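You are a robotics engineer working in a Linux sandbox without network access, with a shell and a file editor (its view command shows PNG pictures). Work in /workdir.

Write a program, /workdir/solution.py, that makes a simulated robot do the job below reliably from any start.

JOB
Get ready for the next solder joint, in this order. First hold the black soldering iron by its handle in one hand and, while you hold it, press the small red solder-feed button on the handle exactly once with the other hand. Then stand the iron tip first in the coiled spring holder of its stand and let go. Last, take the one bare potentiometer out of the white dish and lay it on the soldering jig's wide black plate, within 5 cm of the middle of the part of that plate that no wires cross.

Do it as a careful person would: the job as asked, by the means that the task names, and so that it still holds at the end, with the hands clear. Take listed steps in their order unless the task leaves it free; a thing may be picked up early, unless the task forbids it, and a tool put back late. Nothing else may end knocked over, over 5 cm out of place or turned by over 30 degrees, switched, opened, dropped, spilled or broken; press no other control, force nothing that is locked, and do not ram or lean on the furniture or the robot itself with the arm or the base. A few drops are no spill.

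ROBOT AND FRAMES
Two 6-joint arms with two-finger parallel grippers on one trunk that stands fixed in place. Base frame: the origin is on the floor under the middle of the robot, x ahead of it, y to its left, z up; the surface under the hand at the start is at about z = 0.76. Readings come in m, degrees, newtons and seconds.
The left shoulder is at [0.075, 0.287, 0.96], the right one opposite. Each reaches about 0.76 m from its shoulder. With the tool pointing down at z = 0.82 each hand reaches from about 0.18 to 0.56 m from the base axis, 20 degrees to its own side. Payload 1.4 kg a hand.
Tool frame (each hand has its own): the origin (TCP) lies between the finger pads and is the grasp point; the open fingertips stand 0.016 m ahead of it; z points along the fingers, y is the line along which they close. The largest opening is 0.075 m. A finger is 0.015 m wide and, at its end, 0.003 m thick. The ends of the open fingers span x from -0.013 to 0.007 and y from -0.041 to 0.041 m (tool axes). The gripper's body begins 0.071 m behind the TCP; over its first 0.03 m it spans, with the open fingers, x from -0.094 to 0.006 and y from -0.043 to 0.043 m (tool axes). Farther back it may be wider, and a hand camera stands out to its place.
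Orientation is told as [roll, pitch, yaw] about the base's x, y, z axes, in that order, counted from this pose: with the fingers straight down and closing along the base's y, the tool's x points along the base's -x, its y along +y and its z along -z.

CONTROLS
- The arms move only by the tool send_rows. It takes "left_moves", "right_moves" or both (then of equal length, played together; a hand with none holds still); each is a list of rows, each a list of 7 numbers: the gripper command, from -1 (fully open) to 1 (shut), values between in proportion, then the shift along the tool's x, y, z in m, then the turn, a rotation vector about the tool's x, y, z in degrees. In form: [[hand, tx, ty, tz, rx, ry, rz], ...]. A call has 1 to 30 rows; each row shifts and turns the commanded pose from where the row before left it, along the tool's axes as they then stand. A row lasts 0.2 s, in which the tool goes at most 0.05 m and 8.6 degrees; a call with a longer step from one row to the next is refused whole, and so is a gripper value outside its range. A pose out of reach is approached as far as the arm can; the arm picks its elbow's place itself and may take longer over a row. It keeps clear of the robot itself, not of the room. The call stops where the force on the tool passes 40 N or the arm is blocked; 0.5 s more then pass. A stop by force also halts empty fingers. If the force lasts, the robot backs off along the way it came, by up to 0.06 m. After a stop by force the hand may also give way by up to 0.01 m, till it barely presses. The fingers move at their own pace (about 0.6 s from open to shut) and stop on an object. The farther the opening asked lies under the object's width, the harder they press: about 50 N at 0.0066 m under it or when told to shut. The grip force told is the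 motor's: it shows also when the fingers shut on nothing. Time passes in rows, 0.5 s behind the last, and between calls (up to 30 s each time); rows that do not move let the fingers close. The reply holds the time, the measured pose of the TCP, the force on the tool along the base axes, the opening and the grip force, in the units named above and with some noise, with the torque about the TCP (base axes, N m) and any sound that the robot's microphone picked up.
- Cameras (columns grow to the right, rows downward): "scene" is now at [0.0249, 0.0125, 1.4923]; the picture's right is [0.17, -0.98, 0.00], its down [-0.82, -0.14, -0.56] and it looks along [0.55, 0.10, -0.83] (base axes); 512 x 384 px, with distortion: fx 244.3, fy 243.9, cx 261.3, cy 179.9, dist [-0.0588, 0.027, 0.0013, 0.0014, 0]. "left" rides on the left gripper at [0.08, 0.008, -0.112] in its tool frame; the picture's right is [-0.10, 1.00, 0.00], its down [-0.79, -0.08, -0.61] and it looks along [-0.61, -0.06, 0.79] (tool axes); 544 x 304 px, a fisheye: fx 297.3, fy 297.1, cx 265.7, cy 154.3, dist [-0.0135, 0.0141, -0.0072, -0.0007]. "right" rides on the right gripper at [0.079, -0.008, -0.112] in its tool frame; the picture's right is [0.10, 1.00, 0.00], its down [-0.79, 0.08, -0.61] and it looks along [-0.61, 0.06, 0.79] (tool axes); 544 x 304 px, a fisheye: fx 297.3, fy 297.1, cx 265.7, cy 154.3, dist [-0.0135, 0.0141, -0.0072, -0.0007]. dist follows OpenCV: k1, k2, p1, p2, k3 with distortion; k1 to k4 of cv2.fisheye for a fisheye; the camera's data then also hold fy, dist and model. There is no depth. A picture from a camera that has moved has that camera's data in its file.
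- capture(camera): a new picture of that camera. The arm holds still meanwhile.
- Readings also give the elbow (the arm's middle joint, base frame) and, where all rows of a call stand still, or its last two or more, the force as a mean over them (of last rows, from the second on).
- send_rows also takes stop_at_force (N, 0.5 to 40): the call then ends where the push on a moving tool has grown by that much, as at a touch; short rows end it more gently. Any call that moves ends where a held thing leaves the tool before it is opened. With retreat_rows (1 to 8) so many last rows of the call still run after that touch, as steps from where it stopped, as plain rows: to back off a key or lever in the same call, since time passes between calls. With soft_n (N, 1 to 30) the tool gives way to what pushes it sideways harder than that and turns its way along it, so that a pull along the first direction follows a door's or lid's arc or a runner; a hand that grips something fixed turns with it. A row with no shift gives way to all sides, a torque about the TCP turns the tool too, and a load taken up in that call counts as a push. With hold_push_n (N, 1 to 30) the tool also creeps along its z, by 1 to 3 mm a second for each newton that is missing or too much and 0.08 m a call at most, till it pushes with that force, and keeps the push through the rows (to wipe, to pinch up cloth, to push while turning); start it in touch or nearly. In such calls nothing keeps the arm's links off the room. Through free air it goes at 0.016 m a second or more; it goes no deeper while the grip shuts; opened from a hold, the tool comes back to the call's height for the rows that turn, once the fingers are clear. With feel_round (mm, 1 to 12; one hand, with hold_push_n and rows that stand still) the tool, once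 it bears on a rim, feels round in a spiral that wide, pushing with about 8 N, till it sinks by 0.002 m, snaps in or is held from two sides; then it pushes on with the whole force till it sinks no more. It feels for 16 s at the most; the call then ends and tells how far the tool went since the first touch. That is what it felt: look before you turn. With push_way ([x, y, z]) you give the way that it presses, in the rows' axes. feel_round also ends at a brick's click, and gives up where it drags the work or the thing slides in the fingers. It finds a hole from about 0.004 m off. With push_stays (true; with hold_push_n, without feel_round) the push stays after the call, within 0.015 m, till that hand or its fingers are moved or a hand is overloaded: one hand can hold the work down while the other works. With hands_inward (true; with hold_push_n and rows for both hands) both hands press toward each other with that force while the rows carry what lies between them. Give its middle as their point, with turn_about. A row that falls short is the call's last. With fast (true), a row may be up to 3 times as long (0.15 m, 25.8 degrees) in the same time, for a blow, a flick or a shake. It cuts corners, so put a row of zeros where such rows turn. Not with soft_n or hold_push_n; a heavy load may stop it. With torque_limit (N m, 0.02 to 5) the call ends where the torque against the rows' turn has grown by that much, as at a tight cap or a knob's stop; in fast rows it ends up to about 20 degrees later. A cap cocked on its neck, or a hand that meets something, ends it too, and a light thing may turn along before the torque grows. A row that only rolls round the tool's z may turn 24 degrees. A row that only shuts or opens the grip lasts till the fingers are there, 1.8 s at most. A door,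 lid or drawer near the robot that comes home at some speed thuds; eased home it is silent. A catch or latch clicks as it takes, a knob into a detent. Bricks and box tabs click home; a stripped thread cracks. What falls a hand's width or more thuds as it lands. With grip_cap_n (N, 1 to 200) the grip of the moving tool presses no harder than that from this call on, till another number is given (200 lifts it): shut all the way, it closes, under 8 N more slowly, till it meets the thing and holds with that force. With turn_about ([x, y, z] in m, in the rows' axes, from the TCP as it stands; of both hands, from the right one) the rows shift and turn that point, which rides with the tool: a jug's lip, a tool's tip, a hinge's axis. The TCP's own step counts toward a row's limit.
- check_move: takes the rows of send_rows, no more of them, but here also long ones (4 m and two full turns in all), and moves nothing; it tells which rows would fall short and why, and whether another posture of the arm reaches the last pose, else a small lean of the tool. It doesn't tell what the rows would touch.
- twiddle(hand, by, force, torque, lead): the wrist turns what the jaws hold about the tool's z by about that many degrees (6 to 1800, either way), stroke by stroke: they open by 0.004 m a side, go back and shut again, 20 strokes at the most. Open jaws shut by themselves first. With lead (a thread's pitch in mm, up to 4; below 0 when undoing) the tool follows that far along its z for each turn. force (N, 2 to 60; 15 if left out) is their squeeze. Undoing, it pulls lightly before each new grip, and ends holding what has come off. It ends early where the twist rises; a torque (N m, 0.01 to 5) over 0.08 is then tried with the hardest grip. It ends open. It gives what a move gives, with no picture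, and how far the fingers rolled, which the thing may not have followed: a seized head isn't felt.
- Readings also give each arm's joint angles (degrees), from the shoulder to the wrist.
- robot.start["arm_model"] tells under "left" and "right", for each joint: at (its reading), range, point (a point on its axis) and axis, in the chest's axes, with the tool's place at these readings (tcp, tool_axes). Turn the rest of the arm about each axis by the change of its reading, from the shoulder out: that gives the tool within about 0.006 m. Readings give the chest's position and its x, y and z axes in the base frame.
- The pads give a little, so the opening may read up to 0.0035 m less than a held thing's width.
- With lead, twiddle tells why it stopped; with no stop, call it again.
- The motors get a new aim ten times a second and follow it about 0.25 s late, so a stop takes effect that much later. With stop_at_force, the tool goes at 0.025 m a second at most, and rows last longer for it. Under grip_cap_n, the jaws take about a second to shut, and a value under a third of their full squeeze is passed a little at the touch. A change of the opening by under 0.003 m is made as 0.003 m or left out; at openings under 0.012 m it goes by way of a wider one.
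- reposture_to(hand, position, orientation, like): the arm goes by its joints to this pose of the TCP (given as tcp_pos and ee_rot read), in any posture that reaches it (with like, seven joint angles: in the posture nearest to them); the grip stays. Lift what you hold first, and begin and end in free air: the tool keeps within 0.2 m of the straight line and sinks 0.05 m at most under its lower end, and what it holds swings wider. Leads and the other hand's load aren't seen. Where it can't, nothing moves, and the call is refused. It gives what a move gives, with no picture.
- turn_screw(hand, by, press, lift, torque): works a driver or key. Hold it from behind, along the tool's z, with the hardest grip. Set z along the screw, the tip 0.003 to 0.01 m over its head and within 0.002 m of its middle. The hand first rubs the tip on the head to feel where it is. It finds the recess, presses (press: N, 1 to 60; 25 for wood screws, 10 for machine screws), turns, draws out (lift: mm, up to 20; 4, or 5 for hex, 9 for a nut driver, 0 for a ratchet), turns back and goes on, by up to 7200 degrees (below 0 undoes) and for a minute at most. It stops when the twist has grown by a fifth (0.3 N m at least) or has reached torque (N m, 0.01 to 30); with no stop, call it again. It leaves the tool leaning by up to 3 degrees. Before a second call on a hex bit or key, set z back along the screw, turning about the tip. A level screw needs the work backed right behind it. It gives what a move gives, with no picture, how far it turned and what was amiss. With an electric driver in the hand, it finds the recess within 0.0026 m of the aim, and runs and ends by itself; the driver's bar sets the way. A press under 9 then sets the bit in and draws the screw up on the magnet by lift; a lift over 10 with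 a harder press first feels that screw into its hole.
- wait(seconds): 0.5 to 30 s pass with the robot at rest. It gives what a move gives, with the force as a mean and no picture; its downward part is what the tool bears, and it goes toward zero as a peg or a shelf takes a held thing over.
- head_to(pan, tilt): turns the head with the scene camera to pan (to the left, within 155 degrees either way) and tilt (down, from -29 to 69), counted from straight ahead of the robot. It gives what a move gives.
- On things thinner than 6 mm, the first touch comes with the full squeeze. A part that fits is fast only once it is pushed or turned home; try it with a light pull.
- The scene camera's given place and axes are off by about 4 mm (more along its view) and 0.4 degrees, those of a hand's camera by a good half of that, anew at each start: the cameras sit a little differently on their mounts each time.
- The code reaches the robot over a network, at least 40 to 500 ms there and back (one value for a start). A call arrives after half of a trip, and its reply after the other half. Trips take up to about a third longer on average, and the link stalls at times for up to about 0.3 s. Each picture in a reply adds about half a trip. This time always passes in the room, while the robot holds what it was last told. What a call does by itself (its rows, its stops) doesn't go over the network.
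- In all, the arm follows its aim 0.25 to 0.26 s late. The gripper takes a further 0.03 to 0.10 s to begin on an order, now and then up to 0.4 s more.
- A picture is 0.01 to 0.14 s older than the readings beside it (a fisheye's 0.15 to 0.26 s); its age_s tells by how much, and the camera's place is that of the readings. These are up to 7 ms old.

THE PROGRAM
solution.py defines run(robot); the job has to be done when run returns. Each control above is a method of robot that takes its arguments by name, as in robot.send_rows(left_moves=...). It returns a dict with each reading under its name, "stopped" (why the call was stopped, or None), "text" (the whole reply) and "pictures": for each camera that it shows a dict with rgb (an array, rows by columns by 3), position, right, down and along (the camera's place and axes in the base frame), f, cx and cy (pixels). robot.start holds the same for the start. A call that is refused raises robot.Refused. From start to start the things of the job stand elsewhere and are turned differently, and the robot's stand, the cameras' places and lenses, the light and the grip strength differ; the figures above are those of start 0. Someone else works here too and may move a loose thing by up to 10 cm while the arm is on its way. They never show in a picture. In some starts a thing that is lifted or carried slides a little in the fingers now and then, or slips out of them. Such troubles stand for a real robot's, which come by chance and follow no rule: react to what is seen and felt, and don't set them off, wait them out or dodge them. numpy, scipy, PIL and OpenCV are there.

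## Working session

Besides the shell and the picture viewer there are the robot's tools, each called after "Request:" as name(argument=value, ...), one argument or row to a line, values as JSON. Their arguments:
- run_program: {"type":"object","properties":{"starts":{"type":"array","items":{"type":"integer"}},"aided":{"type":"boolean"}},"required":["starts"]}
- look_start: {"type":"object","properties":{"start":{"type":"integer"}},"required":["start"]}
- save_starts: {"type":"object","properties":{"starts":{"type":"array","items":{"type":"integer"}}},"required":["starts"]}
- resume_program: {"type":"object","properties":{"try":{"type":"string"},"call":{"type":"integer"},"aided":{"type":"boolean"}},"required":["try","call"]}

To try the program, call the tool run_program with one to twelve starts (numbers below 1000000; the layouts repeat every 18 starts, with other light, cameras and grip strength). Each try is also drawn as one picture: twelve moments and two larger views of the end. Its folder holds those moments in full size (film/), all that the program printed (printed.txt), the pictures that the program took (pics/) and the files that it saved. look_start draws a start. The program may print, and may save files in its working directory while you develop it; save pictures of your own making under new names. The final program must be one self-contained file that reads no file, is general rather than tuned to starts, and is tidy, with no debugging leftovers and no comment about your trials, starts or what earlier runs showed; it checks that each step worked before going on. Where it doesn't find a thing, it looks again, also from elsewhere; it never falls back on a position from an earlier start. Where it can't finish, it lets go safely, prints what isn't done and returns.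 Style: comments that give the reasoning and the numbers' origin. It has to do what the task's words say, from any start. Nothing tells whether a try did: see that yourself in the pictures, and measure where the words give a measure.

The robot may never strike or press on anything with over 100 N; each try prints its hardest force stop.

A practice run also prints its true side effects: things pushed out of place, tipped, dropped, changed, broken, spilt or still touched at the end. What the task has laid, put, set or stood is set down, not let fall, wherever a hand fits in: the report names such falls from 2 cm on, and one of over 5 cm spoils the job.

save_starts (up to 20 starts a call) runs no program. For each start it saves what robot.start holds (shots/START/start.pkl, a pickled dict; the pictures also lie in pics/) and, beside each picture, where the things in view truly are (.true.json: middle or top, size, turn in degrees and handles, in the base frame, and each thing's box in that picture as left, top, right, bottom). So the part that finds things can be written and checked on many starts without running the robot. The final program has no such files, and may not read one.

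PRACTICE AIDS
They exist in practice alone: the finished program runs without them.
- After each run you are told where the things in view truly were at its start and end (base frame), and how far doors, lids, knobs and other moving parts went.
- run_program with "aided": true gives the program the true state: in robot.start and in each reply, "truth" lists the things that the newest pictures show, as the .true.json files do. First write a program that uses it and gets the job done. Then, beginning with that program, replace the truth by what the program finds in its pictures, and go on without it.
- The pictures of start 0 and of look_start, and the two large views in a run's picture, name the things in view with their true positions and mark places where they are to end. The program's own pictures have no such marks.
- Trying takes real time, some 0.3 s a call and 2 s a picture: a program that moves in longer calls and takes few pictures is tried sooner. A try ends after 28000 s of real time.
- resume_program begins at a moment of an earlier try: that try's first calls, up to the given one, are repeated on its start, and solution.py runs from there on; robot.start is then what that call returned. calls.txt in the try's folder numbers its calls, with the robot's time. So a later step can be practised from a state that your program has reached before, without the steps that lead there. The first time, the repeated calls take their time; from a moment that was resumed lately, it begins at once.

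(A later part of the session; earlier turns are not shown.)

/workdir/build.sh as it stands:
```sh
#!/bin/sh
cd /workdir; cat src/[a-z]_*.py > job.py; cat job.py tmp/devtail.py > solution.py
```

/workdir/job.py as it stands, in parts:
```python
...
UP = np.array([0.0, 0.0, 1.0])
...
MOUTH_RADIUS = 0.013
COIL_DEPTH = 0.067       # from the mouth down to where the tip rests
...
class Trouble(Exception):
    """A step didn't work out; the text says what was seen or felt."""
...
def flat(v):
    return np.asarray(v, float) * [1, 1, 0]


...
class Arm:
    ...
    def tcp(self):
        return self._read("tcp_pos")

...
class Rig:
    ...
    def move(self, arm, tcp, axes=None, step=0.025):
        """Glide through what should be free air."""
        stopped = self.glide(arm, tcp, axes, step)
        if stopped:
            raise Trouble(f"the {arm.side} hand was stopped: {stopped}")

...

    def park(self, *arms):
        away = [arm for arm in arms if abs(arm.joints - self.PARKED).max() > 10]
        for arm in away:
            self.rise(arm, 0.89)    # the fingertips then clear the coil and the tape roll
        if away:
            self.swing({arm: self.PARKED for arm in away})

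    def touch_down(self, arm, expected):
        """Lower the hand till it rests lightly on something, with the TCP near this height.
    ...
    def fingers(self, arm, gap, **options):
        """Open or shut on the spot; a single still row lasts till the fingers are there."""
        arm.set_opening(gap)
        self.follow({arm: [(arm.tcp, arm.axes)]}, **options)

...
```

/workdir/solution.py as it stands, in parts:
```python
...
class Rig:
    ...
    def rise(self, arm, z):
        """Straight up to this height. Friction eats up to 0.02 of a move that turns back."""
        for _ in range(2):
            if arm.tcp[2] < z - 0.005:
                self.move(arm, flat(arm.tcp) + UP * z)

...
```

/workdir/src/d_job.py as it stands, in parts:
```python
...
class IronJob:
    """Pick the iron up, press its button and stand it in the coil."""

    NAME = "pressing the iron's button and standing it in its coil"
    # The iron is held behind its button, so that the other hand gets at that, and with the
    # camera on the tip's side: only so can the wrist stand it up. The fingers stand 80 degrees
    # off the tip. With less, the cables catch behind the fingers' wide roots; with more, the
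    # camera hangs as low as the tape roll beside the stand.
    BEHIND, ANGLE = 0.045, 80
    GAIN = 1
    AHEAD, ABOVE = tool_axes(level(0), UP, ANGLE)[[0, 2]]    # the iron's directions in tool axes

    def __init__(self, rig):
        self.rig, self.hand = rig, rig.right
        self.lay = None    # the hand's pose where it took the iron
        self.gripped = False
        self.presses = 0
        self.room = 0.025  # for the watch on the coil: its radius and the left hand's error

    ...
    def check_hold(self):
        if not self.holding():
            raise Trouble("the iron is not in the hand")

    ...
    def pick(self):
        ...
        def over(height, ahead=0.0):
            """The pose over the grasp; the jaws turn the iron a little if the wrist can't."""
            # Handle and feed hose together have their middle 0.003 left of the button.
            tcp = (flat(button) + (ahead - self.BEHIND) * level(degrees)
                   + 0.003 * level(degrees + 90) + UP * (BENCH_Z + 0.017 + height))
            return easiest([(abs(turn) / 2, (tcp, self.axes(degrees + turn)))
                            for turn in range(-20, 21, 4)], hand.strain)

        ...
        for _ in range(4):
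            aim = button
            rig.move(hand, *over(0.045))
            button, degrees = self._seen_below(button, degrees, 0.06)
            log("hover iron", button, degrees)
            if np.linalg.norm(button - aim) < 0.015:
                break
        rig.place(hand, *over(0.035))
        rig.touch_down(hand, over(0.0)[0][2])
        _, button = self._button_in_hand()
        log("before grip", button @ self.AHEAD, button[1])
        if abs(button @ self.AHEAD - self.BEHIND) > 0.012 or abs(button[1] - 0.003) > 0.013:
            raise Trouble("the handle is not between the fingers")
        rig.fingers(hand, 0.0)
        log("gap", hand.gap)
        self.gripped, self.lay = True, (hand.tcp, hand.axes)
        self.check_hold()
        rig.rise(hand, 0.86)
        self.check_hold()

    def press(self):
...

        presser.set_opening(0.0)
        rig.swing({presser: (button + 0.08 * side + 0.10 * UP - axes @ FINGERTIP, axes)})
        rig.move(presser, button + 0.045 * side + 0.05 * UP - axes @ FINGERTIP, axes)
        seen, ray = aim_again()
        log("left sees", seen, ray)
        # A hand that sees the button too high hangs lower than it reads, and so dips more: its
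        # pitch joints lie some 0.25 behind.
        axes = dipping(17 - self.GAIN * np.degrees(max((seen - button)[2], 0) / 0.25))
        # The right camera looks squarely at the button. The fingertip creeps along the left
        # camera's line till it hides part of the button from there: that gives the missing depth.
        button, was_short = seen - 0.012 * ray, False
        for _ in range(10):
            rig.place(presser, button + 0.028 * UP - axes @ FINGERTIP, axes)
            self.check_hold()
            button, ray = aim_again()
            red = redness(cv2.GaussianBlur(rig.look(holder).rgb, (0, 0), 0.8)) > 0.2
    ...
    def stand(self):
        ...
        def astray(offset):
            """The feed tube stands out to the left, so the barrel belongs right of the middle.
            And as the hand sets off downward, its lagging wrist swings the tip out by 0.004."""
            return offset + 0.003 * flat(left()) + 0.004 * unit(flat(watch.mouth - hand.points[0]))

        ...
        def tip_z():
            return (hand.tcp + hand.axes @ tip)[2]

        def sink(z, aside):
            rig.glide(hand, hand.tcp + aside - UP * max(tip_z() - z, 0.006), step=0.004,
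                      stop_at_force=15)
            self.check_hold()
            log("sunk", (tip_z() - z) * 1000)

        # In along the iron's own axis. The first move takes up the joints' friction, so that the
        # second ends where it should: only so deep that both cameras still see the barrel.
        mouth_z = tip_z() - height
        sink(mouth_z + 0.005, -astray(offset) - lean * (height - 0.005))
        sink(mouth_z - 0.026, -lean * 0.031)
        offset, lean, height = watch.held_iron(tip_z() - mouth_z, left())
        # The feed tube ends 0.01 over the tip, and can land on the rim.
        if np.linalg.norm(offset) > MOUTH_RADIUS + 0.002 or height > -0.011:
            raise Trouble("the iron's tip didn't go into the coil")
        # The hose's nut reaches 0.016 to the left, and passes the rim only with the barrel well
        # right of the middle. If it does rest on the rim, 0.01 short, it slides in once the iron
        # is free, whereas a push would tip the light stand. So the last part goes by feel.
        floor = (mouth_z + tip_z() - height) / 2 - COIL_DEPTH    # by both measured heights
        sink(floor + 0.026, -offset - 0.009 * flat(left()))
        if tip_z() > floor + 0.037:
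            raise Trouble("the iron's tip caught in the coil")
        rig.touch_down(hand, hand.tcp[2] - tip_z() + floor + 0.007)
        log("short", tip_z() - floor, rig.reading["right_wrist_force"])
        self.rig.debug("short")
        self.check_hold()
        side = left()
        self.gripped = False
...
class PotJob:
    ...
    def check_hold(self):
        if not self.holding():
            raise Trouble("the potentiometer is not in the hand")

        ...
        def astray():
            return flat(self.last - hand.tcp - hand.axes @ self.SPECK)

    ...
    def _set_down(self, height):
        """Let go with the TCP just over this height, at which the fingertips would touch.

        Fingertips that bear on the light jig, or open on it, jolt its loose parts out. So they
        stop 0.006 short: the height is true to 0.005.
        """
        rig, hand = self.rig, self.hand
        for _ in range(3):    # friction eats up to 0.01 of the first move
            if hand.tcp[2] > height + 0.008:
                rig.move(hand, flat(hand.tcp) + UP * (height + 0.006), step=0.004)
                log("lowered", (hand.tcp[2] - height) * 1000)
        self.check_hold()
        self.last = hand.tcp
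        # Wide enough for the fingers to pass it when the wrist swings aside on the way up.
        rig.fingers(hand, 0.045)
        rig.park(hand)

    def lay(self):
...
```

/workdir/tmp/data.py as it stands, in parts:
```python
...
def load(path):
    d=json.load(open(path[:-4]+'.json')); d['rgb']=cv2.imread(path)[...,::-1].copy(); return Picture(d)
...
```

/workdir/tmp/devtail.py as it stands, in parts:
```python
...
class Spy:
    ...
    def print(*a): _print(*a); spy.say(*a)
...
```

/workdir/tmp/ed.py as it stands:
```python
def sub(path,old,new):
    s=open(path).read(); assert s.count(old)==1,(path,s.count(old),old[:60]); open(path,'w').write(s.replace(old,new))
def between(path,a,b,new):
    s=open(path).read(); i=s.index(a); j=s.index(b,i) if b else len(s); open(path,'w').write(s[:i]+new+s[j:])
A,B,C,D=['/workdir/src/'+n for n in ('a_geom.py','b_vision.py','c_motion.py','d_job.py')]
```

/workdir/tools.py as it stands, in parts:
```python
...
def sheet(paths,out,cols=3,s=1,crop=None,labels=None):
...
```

```bash
cd /workdir && for s in 96 114 132 150 168 120 84 97 115; do echo "== $s"; grep -E ' S G' runs/041_start$s/dev.txt | cut -d']' -f2- | sed 's/-0\.0/0/g; s/ 0\.0/ 0/g' | cut -c4-170; done
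```

```text
== 96
G0 dip 17 0 clicks 1 max 2 drop 36 0 0 0 0 0 0 0 0 0.6 0.4 0.6 0.7 0.9 0.8 1.2* 1.6 1.9 1.2 1.7 2.0 | right [-0.7  0.8 -0.4]
G0 dip 17 1 clicks 4 max 1.9 drop 36 0 0 0 0 0 0 0 1.0 0.9 0.9 0.8 0.7 1.7**** 1.5 1.6 1.7 1.9 1.8 | right [-0.9 -0.2 -0.2]
G0 dip 17 2 clicks 1 max 2 drop 40 0 0 0 0 0 0 0 0.2 0.1 0.3 0.4 0.6 0.7 0.9 0.9 1.5* 1.8 2.0 2.0 2.0 2.0 | right [-1.   0.7 -0.5]
G0 dip 17 3 clicks 1 max 2 drop 38 0 0 0 0 0 0 0 0.3 0.4 0.5 0.4 1.1 1.5* 1.7 1.7 1.7 2.0 2.0 | right [-0.5  0.2 -0.1]
G1 dip 12 0 clicks 1 max 1.9 drop 36 0 0 0 0 0 0 0 0.1 0.1 0.2 0 0 1.2* 1.5 1.5 1.6 1.8 1.9 | right [0.1 0.  0. ]
G1 dip 12 1 clicks 1 max 1.9 drop 33 0 0 0 0 0 0 0 0 0.1 0.2 0.4 0.4 1.4* 1.2 1.8 1.7 1.9 1.8 | right [-0.6 -0.2 -0.5]
G1 dip 12 2 clicks 1 max 2 drop 33 0 0 0 0 0 0 0 0 0.3 0.2 0.2 0.5 0.7 1.5* 1.9 2.0 1.8 2.0 1.9 | right [ 0.3 -0.4  0.2]
G1 dip 12 3 clicks 1 max 2 drop 35 0 0 0 0 0 0 0 0.1 0.1 0.4 0.6 1.3* 1.7 1.9 2.0 1.9 2.0 | right [-0.1  0.  -0.1]
== 114
G1 dip 12 0 clicks 1 max 2 drop 35 0 0 0 0 0 0.1 0.3 0.6 0.7 0.7 1.4* 1.6 1.8 1.8 2.0 2.0 | right [ 0.1 -0.2 -0.1]
G1 dip 12 1 clicks 1 max 2 drop 37 0 0 0 0 0 0 0.2 0.2 0.4 0.7 1.3* 1.3 1.7 2.0 2.0 2.0 | right [-0.3  0.  -0.1]
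G1 dip 12 2 clicks 1 max 2 drop 40 0 0 0 0 0 0 0.2 0.3 0.5 0.8 0.8 1.0 1.3* 1.9 1.9 2.0 2.0 2.0 | right [-0.2  0.1 -0.1]
G1 dip 12 3 clicks 1 max 2 drop 34 0 0 0 0 0 0.1 0 0 0.4 0.6 0.5 1.5* 1.6 1.6 1.8 2.0 2.0 | right [ 0.   0.  -0.1]
G0 dip 17 0 clicks 3 max 2 drop 36 0 0 0 0 0 0.5 0.5 0.4 0.3 0.6 0.8 1.7*** 1.6 1.7 2.0 2.0 2.0 | right [-0.1  0.  -0.1]
G0 dip 17 1 clicks 1 max 2 drop 34 0 0 0 0 0 0 0 0.2 0.3 0.6 1.4* 1.7 1.7 1.7 1.7 2.0 | right [-1.2  0.2 -0.3]
G0 dip 17 2 clicks 4 max 2 drop 32 0 0 0 0 0 0 0.7 0.7 0.7 0.6 1.5**** 1.5 1.9 1.8 1.8 2.0 | right [-0.8  0.  -0.2]
G0 dip 17 3 clicks 1 max 2 drop 33 0 0 0 0 0 0 0 0 0.6 0.6 0.6 1.7* 1.7 1.7 1.9 1.9 2.0 | right [-0.5  0.1 -0.1]
== 132
G0 dip 17 0 clicks 1 max 2 drop 35 0 0 0 0 0 0.2 0.3 0.4 0.3 0.8 1.1 1.5* 1.8 1.7 1.9 2.0 2.0 | right [-0.3  0.6  0.2]
G0 dip 17 1 clicks 1 max 2 drop 30 0 0 0 0 0 0.4 0.5 0.4 1.4* 1.8 1.8 1.8 2.0 2.0 | right [-0.7  0.  -0.1]
G0 dip 17 2 clicks 1 max 2 drop 36 0 0 0 0 0 0.4 0.4 0.5 0.5 1.4* 1.5 1.5 1.9 1.8 2.0 | right [-0.2 -0.1  0.2]
G0 dip 17 3 clicks 4 max 2 drop 35 0 0 0 0 0 0 0 0.4 0.3 0.6 0.6 1.8**** 1.7 1.7 1.6 1.7 2.0 | right [-1.4  0.2 -0.7]
G1 dip 12 0 clicks 1 max 1.7 drop 32 0 0 0 0 0 0 0.1 0.3 0.9 1.7* 1.7 1.7 1.7 1.7 1.7 | right [-0.1 -0.1 -0.2]
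G1 dip 12 1 clicks 1 max 1.7 drop 32 0 0 0 0 0 0.1 0.1 0.4 0.4 1.2* 1.0 1.4 1.5 1.7 1.7 | right [-0.3  0.  -0.2]
G1 dip 12 2 clicks 1 max 2 drop 33 0 0 0 0 0 0.2 0.5 0.5 0.6 0.4 1.6* 1.2 1.6 1.8 2.0 2.0 | right [-0.7 -0.4 -0.7]
G1 dip 12 3 clicks 1 max 2 drop 37 0 0 0 0.2 0.1 0.5 0.4 0.5 0.5 1.4* 1.7 1.6 2.0 2.0 2.0 | right [-0.3 -0.1 -0.1]
== 150
G1 dip 12 0 clicks 1 max 2 drop 36 0 0 0 0 0 0 0 0.1 0.3 0.4 0.4 1.2* 1.2 1.4 1.6 1.6 2.0 | right [-0.1 -0.1 -0.2]
G1 dip 12 1 clicks 1 max 2 drop 34 0 0 0 0 0 0 0 0.3 0.3 0.4 0.4 0.6 1.3* 1.4 1.6 1.8 1.8 2.0 | right [-0.2  0.  -0.2]
G1 dip 12 2 clicks 1 max 2 drop 38 0 0 0 0 0 0 0 0.3 0.3 0.3 0.5 0.6 1.4* 1.6 1.7 1.8 1.9 2.0 | right [-0.2  0.  -0.1]
G1 dip 12 3 clicks 1 max 2 drop 42 0 0 0 0 0 0 0 0 0 0.3 0.5 0.5 0.7 1.5* 1.6 1.7 1.8 1.7 2.0 | right [ 0.1 -0.1 -0.2]
G0 dip 17 0 clicks 1 max 2 drop 36 0 0 0 0 0 0 0 0 0 0 0.2 1.0 1.2* 1.2 1.5 1.9 2.0 2.0 | right [-0.4  0.3 -0.1]
G0 dip 17 1 clicks 1 max 2 drop 33 0 0 0 0 0 0 0 0 0 0 0 0.5 1.3* 1.4 1.3 1.5 2.0 2.0 | right [-0.8  0.4 -0.3]
G0 dip 17 2 clicks 1 max 2 drop 34 0 0 0 0 0 0.8 0.3 0.3 0.4 0.4 1.2* 1.3 1.4 1.9 2.0 2.0 | right [-0.5  0.4  0. ]
G0 dip 17 3 clicks 1 max 2 drop 38 0 0 0 0 0 0 0 0.3 0.3 0.3 0.5 0.5 1.1 1.2* 1.5 1.9 1.9 2.0 2.0 | right [-0.5  0.3  0.1]
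== 168
G0 dip 17 0 clicks 1 max 2 drop 33 0 0 0 0 0 0 0.2 0.1 0.3 0.5 0.4 1.0 1.3* 1.6 1.8 1.7 2.0 2.0 | right [-0.5  0.2  0.2]
G0 dip 17 1 clicks 1 max 2 drop 36 0 0 0 0 0 0 0 0.2 0.2 0.4 0.9 1.3* 1.6 1.7 1.7 2.0 2.0 | right [-0.6  0.2 -0.2]
G0 dip 17 2 clicks 2 max 2 drop 31 0 0 0 0 0 0 0 0.1 0.2 0.3 0.5 1.6** 1.3 1.6 1.6 1.8 2.0 | right [-0.6  0.1  0. ]
G0 dip 17 3 clicks 1 max 2 drop 35 0 0 0 0 0 0 0.2 0.4 0.7 1.1 1.0 1.3* 1.6 1.9 2.0 2.0 2.0 | right [-0.5  0.4 -0.1]
G1 dip 13 0 clicks 1 max 1.9 drop 33 0 0 0 0 0 0 0 0.5 0.4 0.4 0.5 1.5* 1.3 1.5 1.8 1.7 1.9 | right [-0.1 -0.1 -0.2]
G1 dip 13 1 clicks 1 max 1.8 drop 33 0 0 0 0 0 0 0 0 0 0 0.2 0.8 1.3* 1.1 1.8 1.5 1.5 1.6 | right [ 0.  -0.1 -0.2]
G1 dip 13 2 clicks 1 max 2 drop 36 0 0 0 0 0 0 0.4 0.3 0.4 0.5 0.5 1.1 1.0 1.6* 1.7 1.8 1.8 2.0 2.0 | right [-0.2  0.  -0.4]
G1 dip 13 3 clicks 1 max 1.9 drop 31 0 0 0 0 0 0 0 0.2 0.2 0.3 0.4 1.6* 1.5 1.8 1.9 1.8 1.9 | right [-0.4 -0.2 -0.2]
== 120
G0 dip 17 0 clicks 1 max 1.8 drop 31 0 0 0 0 0 0 0.1 0.6 0.5 1.0* 1.6 1.7 1.7 1.6 1.8 | right [0.1 0.1 0.3]
G0 dip 17 1 clicks 1 max 2 drop 31 0 0 0 0 0 0.1 0 0 0 0.2 0.9 1.5* 1.5 1.5 1.6 2.0 2.0 | right [-0.5  0.3  0.2]
G0 dip 17 2 clicks 1 max 2 drop 35 0 0 0 0 0 0 0 0.1 0.2 0.4 1.1 1.0 1.2 1.2* 1.8 2.0 2.0 2.0 2.0 | right [-0.5 -0.2 -0.2]
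G0 dip 17 3 clicks 1 max 2 drop 31 0 0 0 0 0 0 0.1 0.2 0.2 0.9 1.3* 1.5 1.8 2.0 1.9 2.0 | right [-1.1 -0.1  0.1]
G1 dip 12 0 clicks 1 max 2 drop 32 0 0 0 0 0 0 0.4 0.4 0.4 1.3* 1.4 1.6 1.7 2.0 2.0 | right [-0.1 -0.6 -0.3]
G1 dip 12 1 clicks 1 max 2 drop 29 0 0 0 0 0 0 0 0.2 0.3 1.2* 1.9 1.8 1.9 2.0 2.0 | right [-0.2  0.   0.3]
G1 dip 12 2 clicks 1 max 2 drop 33 0 0 0 0 0 0.1 0 0 0.8 1.1 1.4* 1.5 1.5 1.8 2.0 2.0 | right [-0.2 -0.2 -0.2]
G1 dip 12 3 clicks 1 max 2 drop 31 0 0 0 0 0 0.2 0 0.2 0.2 1.3* 0.9 1.5 1.4 1.5 2.0 | right [-0.1  0.   0. ]
== 84
G1 dip 12 0 clicks 1 max 2 drop 30 0 0 0 0 0.1 0.2 0.4 1.5* 1.4 1.7 2.0 1.9 2.0 | right [-0.4 -0.3 -0.3]
G1 dip 12 1 clicks 1 max 2 drop 29 0 0 0 0.4 0.1 0.3 0.4 1.3* 1.6 1.6 1.6 2.0 2.0 | right [-1.1 -0.4 -0.1]
G1 dip 12 2 clicks 1 max 2 drop 30 0 0 0 0 0 0.1 0.1 0.5 0.5 0.9 1.3* 1.7 2.0 1.9 2.0 2.0 | right [-0.3 -0.5 -0.3]
G1 dip 12 3 clicks 1 max 2 drop 28 0 0 0 0 0 0.1 0.1 0.1 0.2 1.2* 1.6 1.6 1.8 2.0 2.0 | right [-0.4 -0.3 -0.3]
G0 dip 17 0 clicks 1 max 2 drop 30 0 0 0 0 0.1 0.2 0.3 0.8 1.5* 1.9 1.9 2.0 2.0 2.0 | right [-0.2  0.   0. ]
G0 dip 17 1 clicks 1 max 2 drop 27 0 0 0 0.1 0.4 0.3 0.4 0.6 1.5* 1.6 1.8 2.0 2.0 2.0 | right [-0.9 -0.1  0. ]
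G0 dip 17 2 clicks 1 max 2 drop 29 0 0 0 0 0 0.1 0.1 0.2 1.0 1.6* 1.7 1.8 2.0 2.0 2.0 | right [-0.9 -0.1 -0.4]
G0 dip 17 3 clicks 1 max 2 drop 35 0 0 0 0.2 0.1 0.2 0.2 1.0 1.0 1.2* 1.4 1.6 2.0 2.0 2.0 | right [-0.7  0.1 -0.6]
== 97
G0 dip 17 0 clicks 1 max 2 drop 27 0 0 0 0 0.4 0.6 0.7 1.3* 1.4 1.5 1.4 2.0 2.0 | right [-0.5 -0.1  0.2]
G0 dip 17 1 clicks 1 max 2 drop 29 0 0 0 0 0.1 0.1 0.5 0.5 0.5 1.3* 1.3 1.5 1.5 2.0 2.0 | right [-0.9 -0.6  0. ]
G0 dip 17 2 clicks 1 max 2 drop 33 0 0 0 0 0.1 0.1 0.3 0.3 0.5 1.1 1.4* 1.3 1.4 2.0 2.0 2.0 | right [-1.1 -0.2 -0.1]
G0 dip 17 3 clicks 1 max 2 drop 30 0 0 0 0 0 0 0.5 0.7 0.6 1.2* 1.3 1.3 1.5 1.8 2.0 | right [-0.2  0.2  0. ]
G1 dip 14 0 clicks 1 max 2 drop 29 0 0 0 0 0 0 0.8 0.8 0.9 1.4* 1.4 1.6 1.7 2.0 2.0 | right [-0.5 -0.1 -0.3]
G1 dip 14 1 clicks 1 max 2 drop 29 0 0 0 0.1 0.8 0.8 0.8 1.3* 1.5 1.5 1.5 2.0 2.0 | right [-0.8  0.  -0.4]
G1 dip 14 2 clicks 1 max 2 drop 30 0 0 0 0.1 0.1 0 0.6 0.6 0.6 1.4* 1.4 1.5 2.0 2.0 1.9 | right [-0.8 -0.1 -0.1]
G1 dip 14 3 clicks 1 max 2 drop 31 0 0 0 0.1 0.1 0.6 0.6 0.7 1.5* 1.6 1.6 2.0 2.0 1.9 | right [-0.4 -0.2  0. ]
== 115
G0 dip 17 0 clicks 1 max 2 drop 38 0 0 0 0 0 0 0.4 0.3 0.3 0.4 0.5 1.1 1.2* 2.0 1.9 1.9 1.9 2.0 | right [-0.9  0.1 -0.1]
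G0 dip 17 1 clicks 1 max 2 drop 40 0 0 0 0 0 0 0.1 0.1 0 0.6 0.6 0.7 1.0 1.0 1.0 2.0* 2.0 2.0 2.0 2.0 2.0 | right [-1.4 -0.1 -0.4]
G0 dip 17 2 clicks 1 max 2 drop 38 0 0 0 0 0 0 0 0 0 0.9 0.8 0.8 0.7 1.1 1.3* 1.3 1.9 1.9 2.0 2.0 | right [-1.1 -0.2 -0.2]
G0 dip 17 3 clicks 1 max 2 drop 40 0 0 0 0 0 0 0.2 0.1 0.8 0.7 0.9 1.0 1.1 1.2 1.7* 1.8 2.0 2.0 2.0 2.0 | right [-0.9  0.  -0.5]
G1 dip 13 0 clicks 1 max 2 drop 34 0 0 0 0 0 0 0 0.5 0.5 0.5 1.4* 1.3 1.4 1.6 1.5 2.0 | right [-0.4  0.4 -0.2]
G1 dip 13 1 clicks 1 max 2 drop 36 0 0 0 0 0 0 0 0 0 0.1 0.5 0.5 0.5 1.2* 1.2 1.2 2.0 2.0 2.0 | right [-1.4 -0.1 -0.5]
G1 dip 13 2 clicks 1 max 2 drop 38 0 0 0 0 0 0.1 0.1 0.1 0.5 0.7 0.6 1.3* 1.4 1.3 1.5 1.9 2.0 | right [-0.6 -0.1  0.2]
G1 dip 13 3 clicks 1 max 2 drop 34 0 0 0 0 0 0 0.4 0.3 0.3 0.2 0.5 0.6 1.2* 1.3 1.3 1.2 2.0 2.0 | right [-0.6 -0.4 -0.4]
```

```bash
cd /workdir && for s in 96 114 132 150 168 120 84 97 115; do echo "== $s"; grep -E 'measure|true|sunk|short' runs/041_start$s/dev.txt | cut -d']' -f2- | cut -c1-100 | tail -9 | tr '\n' '|' | tr -s ' '; echo; done
```

```text
== 96
 measure [-5.7 1.1 0. ] [0.7 1.3 0. ] 0.01979 match [0.74 0.9 ] [0.0176 0.0137]| true [-5.2001 -1.9556 0. ] [0.6952 1.0746 0. ] 0.02281| sunk 8.37| sunk 0.7871| measure [-2.5 6.6 0. ] [ 0.2 -3.8 0. ] -0.01753 match [0.73 0.89] [-0.02 -0.0219]| true [-3.2611 2.0264 0. ] [0.4502 0.3642 0. ] -0.0221| sunk 0.7948| short 0.0002349 [-2.4, -0.8, 3.6]| true [-0.7987 3.2859 0. ] [-0.9004 0.3948 0. ] -0.06687|
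== 114
 measure [-5. 4.5 0. ] [ 1.8 -0.6 0. ] 0.04737 match [0.88 0.84] [0.0452 0.0447]| true [-1.5374 1.1151 0. ] [ 1.4322 -0.1374 0. ] 0.04282| sunk 1.697| sunk 0.3103| measure [-1.2 3.3 0. ] [ 0.5 -0.4 0. ] -0.02427 match [0.82 0.87] [-0.0261 -0.0249]| true [ 1.8364 -0.3617 0. ] [ 1.0226 -0.559 0. ] -0.03009| sunk 2.003| short 0.0151 [1.1, 0.4, 1.9]| true [1.9884 3.3599 0. ] [ 0.2659 -0.4137 0. ] -0.057|
== 132
 measure [-5.2 2. 0. ] [ 1.4 -1. 0. ] 0.01986 match [0.81 0.78] [0.0186 0.0103]| true [-4.6645 -3.9988 0. ] [1.3046 1.173 0. ] 0.01972| sunk 1.743| sunk 0.1552| measure [-2. 3.5 0. ] [ 2.1 -2.9 0. ] -0.0255 match [0.81 0.84] [-0.0266 -0.0265]| true [-1.7637 -2.7872 0. ] [1.3683 1.0488 0. ] -0.02628| sunk 0.3428| short 0.01033 [-0.7, -1.0, 2.6]| true [-0.3092 0.7586 0. ] [0.6363 0.0606 0. ] -0.0561|
== 150
 measure [-5.2 1. 0. ] [ 2. -0.8 0. ] 0.01986 match [0.84 0.89] [0.0193 0.0188]| true [-5.6781 -0.5025 0. ] [1.3048 0.0467 0. ] 0.02381| sunk 0.4596| sunk 0.7964| measure [-3.5 2.3 0. ] [ 0.9 -0.3 0. ] -0.01759 match [0.82 0.89] [-0.0194 -0.0238]| true [-4.6533 0.5341 0. ] [1.3048 0.0467 0. ] -0.02119| sunk -1.197| short -0.000294 [0.0, 0.1, 2.6]| true [0.3233 5.8386 0. ] [ 0.0732 -0.1196 0. ] -0.067|
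== 168
 measure [-8.7 4.1 0. ] [ 0.8 -0.5 0. ] 0.02444 match [0.78 0.85] [0.0211 0.0208]| true [-4.2395 -0.1816 0. ] [ 0.7373 -0.1222 0. ] 0.0219| sunk 9.057| sunk 0.4958| measure [-0.2 6.8 0. ] [-1.3 -2.9 0. ] -0.01471 match [0.72 0.86] [-0.0174 -0.0234]| true [2.5303 2.2143 0. ] [-0.0141 -1.1217 0. ] -0.02787| sunk 1.762| short 0.01745 [-1.1, 0.4, 1.9]| true [1.8521 1.5053 0. ] [-1.3945 0.1046 0. ] -0.05675|
== 120
 measure [-4.3 1. 0. ] [-1.9 -2.1 0. ] 0.02218 match [0.75 0.87] [0.022 0.0357]| true [-7.4824 -2.1679 0. ] [ 5.1901 -0.6014 0. ] 0.02581| sunk 5.763| sunk 2.261| measure [ 5.1 -0.6 0. ] [-3.8 0.7 0. ] -0.01947 match [0.72 0.88] [-0.019 -0.002]| true [ 3.3945 -2.1454 0. ] [ 4.1383 -0.2949 0. ] -0.02025| sunk 1.92| short -0.001234 [-1.4, 0.4, 3.6]| true [-1.8893 6.9517 0. ] [ 3.7373 -0.7072 0. ] -0.06719|
== 84
 measure [-4.5 -3. 0. ] [-2.7 1. 0. ] 0.02069 match [0.75 0.85] [0.0202 0.0209]| true [-8.0747 -1.6655 0. ] [ 4.6305 -1.6006 0. ] 0.02397| sunk 4.77| sunk 1.363| measure [4.5 1.8 0. ] [-3.4 -0.3 0. ] -0.01628 match [0.77 0.85] [-0.0168 -0.0038]| true [ 2.7794 -1.1706 0. ] [ 3.9193 -0.8371 0. ] -0.02216| sunk -1.223| short 0.0009902 [-2.0, -0.8, 3.0]| true [-1.8092 3.4997 0. ] [ 3.5044 -1.2344 0. ] -0.06709|
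== 97
 measure [-8.4 -1. 0. ] [0.1 2.5 0. ] 0.02442 match [0.82 0.88] [0.0208 0.02 ]| true [-9.4642 -3.1996 0. ] [3.3308 2.2758 0. ] 0.02051| sunk 21.37| sunk 0.3697| measure [5.8 2.3 0. ] [-3.2 2.1 0. ] -0.02847 match [0.8 0.82] [-0.0288 -0.0235]| true [1.2256 2.5968 0. ] [2.119 1.0483 0. ] -0.02934| sunk -2.601| short 0.006363 [-1.4, -0.7, 2.5]| true [-3.6207 6.4992 0. ] [-0.0232 1.7901 0. ] -0.06116|
== 115
 measure [-4.3 -2.5 0. ] [ 0.8 -0.7 0. ] 0.01877 match [0.83 0.85] [0.0194 0.0216]| true [-4.7829 -5.8478 0. ] [2.6285 1.3537 0. ] 0.0176| sunk 7.884| sunk 9.791| measure [0. 4.5 0. ] [-1.1 -1.5 0. ] -0.0139 match [0.87 0.88] [-0.0157 -0.0133]| true [ 0.3273 -1.0772 0. ] [0.5493 1.9801 0. ] -0.01726| sunk 0.7705| short 0.001947 [-0.1, -0.1, 2.2]| true [-1.0108 5.1683 0. ] [0.2603 1.419 0. ] -0.06718|
```

```bash
cd /workdir && ls runs/041_start138/pics | head -12; python3 - <<'E'
import sys,pickle; sys.path.insert(0,'/workdir'); sys.path.insert(0,'/workdir/tmp')
from tools import sheet
import numpy as np
M=pickle.load(open('runs/041_start138/log.pkl','rb'))
sheet([M[i]['pic']['rgb'] for i in (5,7)],'tmp/a.png',2,1.6,None,['hover','down'])
for i in (5,7): print({k:v for k,v in M[i]['read'].items() if k.startswith('right')})
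E
ls runs/041_start138/film; cat runs/041_start138/calls.txt | sed -n 24,34p
```

```text
000_left.json
000_left.png
000_right.json
000_right.png
000_scene.json
000_scene.png
003_scene.json
003_scene.png
004_scene.json
004_scene.png
006_right.json
006_right.png
{'right_tcp_pos': [0.2689, -0.2421, 0.8242], 'right_ee_rot': [0.0, 9.7, -90.3], 'right_wrist_force': [0.8, 0.5, 2.0], 'right_mean force': [-0.12, 1.05, 1.41], 'right_torque': [-0.08, 0.04, -0.01], 'right_finger_gap': 0.055, 'right_grasp_force': 0.0, 'right_joint angles': [-3.7, 0.5, 0.0, 145.4, 34.6, 80.3, 86.5], 'right_elbow': [0.0819, -0.3009, 1.2241]}
{'right_tcp_pos': [0.2674, -0.2409, 0.7727], 'right_ee_rot': [0.5, 10.3, -89.6], 'right_wrist_force': [-2.1, -1.4, 9.1], 'right_mean force': [-1.62, -1.55, 9.14], 'right_torque': [-0.21, -0.16, -0.07], 'right_finger_gap': 0.0549, 'right_grasp_force': 0.1, 'right_joint angles': [-3.9, 12.3, 0.0, 150.2, 17.8, 79.7, 85.8], 'right_elbow': [0.136, -0.305, 1.2179]}
00_0s.png
01_17s.png
02_39s.png
03_52s.png
04_73s.png
05_92s.png
06_116s.png
07_138s.png
08_170s.png
09_204s.png
10_249s.png
11_292s.png
24 29.7 s send_rows
25 30.8 s send_rows
26 31.1 s capture
27 32.6 s wait
28 33.0 s capture
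29 39.0 s send_rows
30 40.2 s send_rows
31 42.1 s send_rows
32 43.1 s send_rows
33 45.8 s send_rows
34 46.1 s capture
```

View /workdir/tmp/a.png

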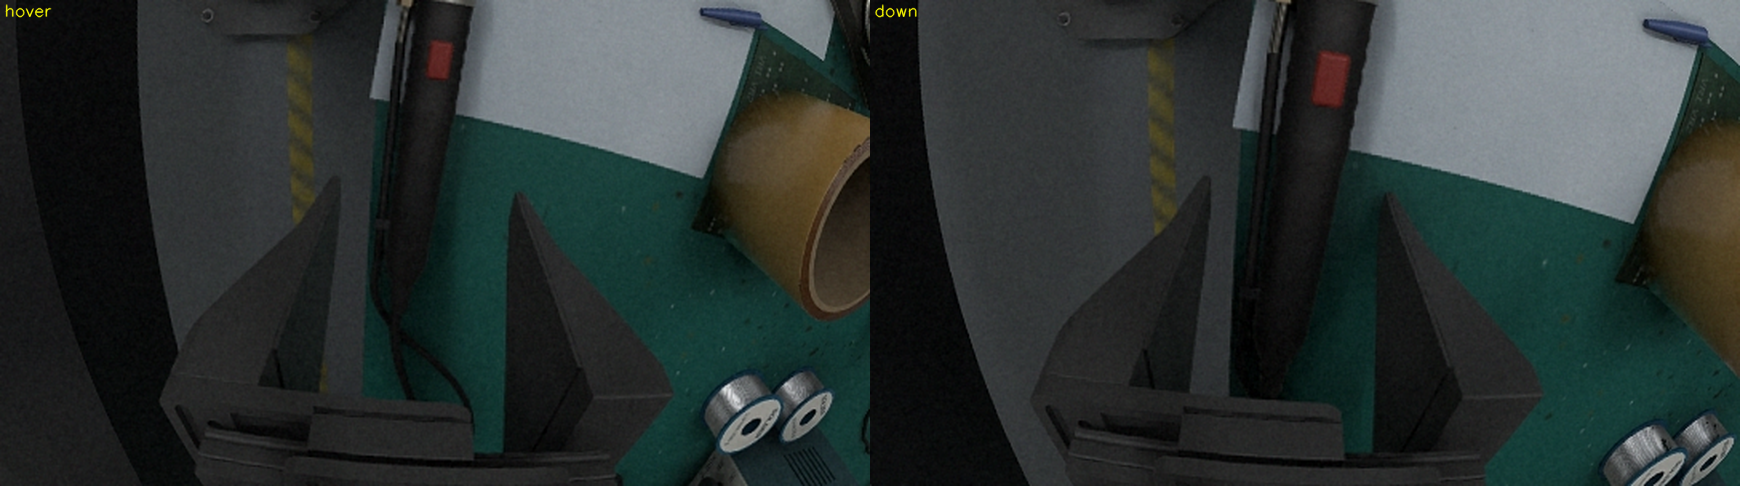

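```bash
cd /workdir && python3 - <<'E'
import glob,re
o=[]
for d in sorted(glob.glob('runs/03[68]_*')+glob.glob('runs/040_*')):
    t=open(d+'/dev.txt').read(); s=int(d.split('start')[1])
    c=re.search(r'creep \[(.*?)\]',t,re.S)[1].split(); g=re.search(r'gap (\S+)',t)[1]; b=re.search(r'before grip (\S+) (\S+)',t)
    o.append((s%18,s,c[-1],g,round(float(b[2])*1000,1)))
for x in sorted(o): print(*x,end=' | ')
E
python3 - <<'E'
import sys; sys.path.insert(0,'/workdir/tmp')
from ed import *
sub(C,'''    def park(self, *arms):''','''    def lower(self, arm, z):
        """Slowly down to this height. Friction eats as much of that."""
        for _ in range(3):
            if arm.tcp[2] > z + 0.002:
                self.move(arm, flat(arm.tcp) + UP * z, step=0.004)
                log("lowered", (arm.tcp[2] - z) * 1000)

    def park(self, *arms):''')
sub(D,'''        for _ in range(3):    # friction eats up to 0.01 of the first move
            if hand.tcp[2] > height + 0.008:
                rig.move(hand, flat(hand.tcp) + UP * (height + 0.006), step=0.004)
                log("lowered", (hand.tcp[2] - height) * 1000)
''','''        rig.lower(hand, height + 0.006)
''')
sub(D,'''        self.gripped = False
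        self.presses = 0
''','''        self.jammed = None    # the TCP's height where the fingers last jammed in shutting
        self.gripped = False
        self.presses = 0
''')
sub(D,'''        rig.touch_down(hand, over(0.0)[0][2])
        _, button''','''        if self.jammed is None:
            rig.touch_down(hand, over(0.0)[0][2])
        else:
            rig.lower(hand, self.jammed + 0.005)
        _, button''')
sub(D,'''        rig.fingers(hand, 0.0)
        log("gap", hand.gap)
''','''        # A finger that is beyond the bench's edge can hang under its top, and then jams on it.
        # So the fingers shut gently first.
        low = hand.tcp[2]
        rig.fingers(hand, 0.0, grip_cap_n=20)
        log("gap", hand.gap, hand.tcp[2] - low, rig.reading["right_wrist_force"])
        self.jammed = low if hand.gap > 0.029 else None
        if self.jammed:
            raise Trouble("the fingers jammed before they met the handle")
        rig.fingers(hand, 0.0, grip_cap_n=200)
        log("gap", hand.gap)
''')
sub(D,'''        sink(mouth_z + 0.005, -astray(offset) - lean * (height - 0.005))
''','''        rig.move(hand, hand.tcp - astray(offset) - (UP + lean) * (height - 0.005), step=0.004)
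        rig.lower(hand, hand.tcp[2] - tip_z() + mouth_z + 0.005)
''')
sub(D,'''        # The feed tube ends 0.01 over the tip, and can land on the rim.
        if np.linalg.norm(offset) > MOUTH_RADIUS + 0.002 or height > -0.011:
''','''        mouth_z = (mouth_z + tip_z() - height) / 2    # by both measured heights
        # The feed tube ends 0.01 over the tip, and can land on the rim.
        if np.linalg.norm(offset) > MOUTH_RADIUS + 0.002 or tip_z() > mouth_z - 0.013:
''')
sub(D,'''        floor = (mouth_z + tip_z() - height) / 2 - COIL_DEPTH    # by both measured heights
''','''        floor = mouth_z - COIL_DEPTH
''')
sub(D,"    GAIN = 1\n","")
sub(D,"17 - self.GAIN * np.degrees(","17 - np.degrees(")
E
sed -n '/def back_off/,/rig.park(hand)/p' src/d_job.py | head -16; ./build.sh; python3 -c "import solution"
```

```text
0 54 -1.8 0.0246 -2.8 | 0 72 -1.7 0.0245 -0.2 | 1 55 1.6 0.0244 2.7 | 1 73 1.2 0.0247 2.0 | 2 56 1.3 0.0248 -4.8 | 2 74 1.2 0.0248 -1.3 | 3 57 0.4 0.0248 -4.9 | 3 75 0.8 0.0245 -3.8 | 4 58 -0.1 0.0248 0.8 | 4 76 -0.3 0.0246 0.0 | 5 59 1.1 0.0248 0.3 | 5 77 1. 0.0246 0.7 | 6 60 0.8 0.0248 -2.4 | 6 78 0.7 0.0248 -1.8 | 7 61 2.9 0.0248 -1.9 | 7 79 3. 0.0248 -3.0 | 8 62 -1.3 0.0248 -0.4 | 8 80 -1.3 0.0245 -1.0 | 9 63 -2.2 0.0244 -1.6 | 9 81 -1.9 0.0245 0.2 | 10 64 -0.2 0.0245 -1.3 | 10 82 -0.2 0.0246 -1.0 | 11 65 -0.2 0.0246 0.6 | 11 83 -0.1 0.0248 -1.7 | 12 66 -4. 0.0248 4.5 | 12 84 -4.4 0.0338 3.4 | 13 67 -1. 0.0248 1.0 | 13 85 -1.4 0.0248 -3.4 | 14 68 1. 0.0246 -3.5 | 14 86 0.5 0.0248 -0.2 | 15 69 -0.2 0.0245 -1.1 | 15 87 -0.3 0.0246 -1.4 | 16 70 3.6 0.0247 -5.0 | 16 88 3.4 0.0246 -4.5 | 17 71 -1.5 0.0248 2.9 | 17 89 -1. 0.0246 1.1 |     def back_off(self):
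        """After trouble: both hands clear, ready for another attempt."""
        rig, hand = self.rig, self.hand
        self._withdraw_left()
        if self.holding():
            return
        self.gripped = False
        if hand.grip > 0.9 and hand.gap > 0.003 and hand.tcp[2] > self.lay[0][2] + 0.05:
            # What is still caught is let go low, yet with the fingers clear of a lying button.
            self._wait_aside()
            rig.move(hand, self.lay[0] + 0.04 * UP, step=0.008)
        rig.fingers(hand, FULL_OPENING)
        rig.park(hand)
    def back_off(self):
        """After trouble: an empty hand goes out of the head's view, ready for another attempt."""
        rig, hand = self.rig, self.hand
```

```bash
cd /workdir && python3 - <<'E'
import sys; sys.path.insert(0,'/workdir/tmp')
from ed import *
sub(D,'''        self.jammed = None    # the TCP's height where the fingers last jammed in shutting
        self.gripped = False
''','''        self.jammed = self.gripped = False
''')
sub(D,'''        if self.jammed is None:
            rig.touch_down(hand, over(0.0)[0][2])
        else:
            rig.lower(hand, self.jammed + 0.005)
''','''        # A finger that is beyond the bench's edge can hang under its top, and then jams on it
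        # in shutting. So the fingers shut gently at first, and higher up after a jam.
        if self.jammed:
            rig.lower(hand, self.lay[0][2] + 0.005)
        else:
            rig.touch_down(hand, over(0.0)[0][2])
''')
between(D,'''        # A finger that is beyond the bench's edge can hang under its top, and then jams on it.
''','''        self.check_hold()
        rig.rise(hand, 0.86)''','''        self.lay = hand.tcp, hand.axes
        rig.fingers(hand, 0.0, grip_cap_n=20)
        log("gap", hand.gap, hand.tcp[2] - self.lay[0][2], rig.reading["right_wrist_force"])
        self.jammed = hand.gap > 0.029
        if self.jammed:
            raise Trouble("the fingers jammed before they met the handle")
        rig.fingers(hand, 0.0, grip_cap_n=200)
        log("gap", hand.gap)
        self.gripped = True
''')
E
./build.sh; python3 -c "import solution"; sed -n '/def pick/,/def press/p' src/d_job.py | sed -n 25,62p; cp solution.py tmp/old/solution_042.py
```

```text
                break
        rig.place(hand, *over(0.035))
        # A finger that is beyond the bench's edge can hang under its top, and then jams on it
        # in shutting. So the fingers shut gently at first, and higher up after a jam.
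        if self.jammed:
            rig.lower(hand, self.lay[0][2] + 0.005)
        else:
            rig.touch_down(hand, over(0.0)[0][2])
        _, button = self._button_in_hand()
        log("before grip", button @ self.AHEAD, button[1])
        if abs(button @ self.AHEAD - self.BEHIND) > 0.012 or abs(button[1] - 0.003) > 0.013:
            raise Trouble("the handle is not between the fingers")
        self.lay = hand.tcp, hand.axes
        rig.fingers(hand, 0.0, grip_cap_n=20)
        log("gap", hand.gap, hand.tcp[2] - self.lay[0][2], rig.reading["right_wrist_force"])
        self.jammed = hand.gap > 0.029
        if self.jammed:
            raise Trouble("the fingers jammed before they met the handle")
        rig.fingers(hand, 0.0, grip_cap_n=200)
        log("gap", hand.gap)
        self.gripped = True
        self.check_hold()
        rig.rise(hand, 0.86)
        self.check_hold()

    def press(self):
    def pick(self):
        rig, hand = self.rig, self.hand
        self.last, ground = self._find()
        axes = self.axes(self.last, (0.0, 0.04))

        def tcp_height(gap):
            """With the lower fingertip on the ground."""
            return ground + max(-(axes @ (FINGERTIP + [0, y, 0]))[2]
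                                for y in (-gap / 2 - 0.003, gap / 2 + 0.003))

        def astray():
            return flat(self.last - hand.tcp - hand.axes @ self.SPECK)
```

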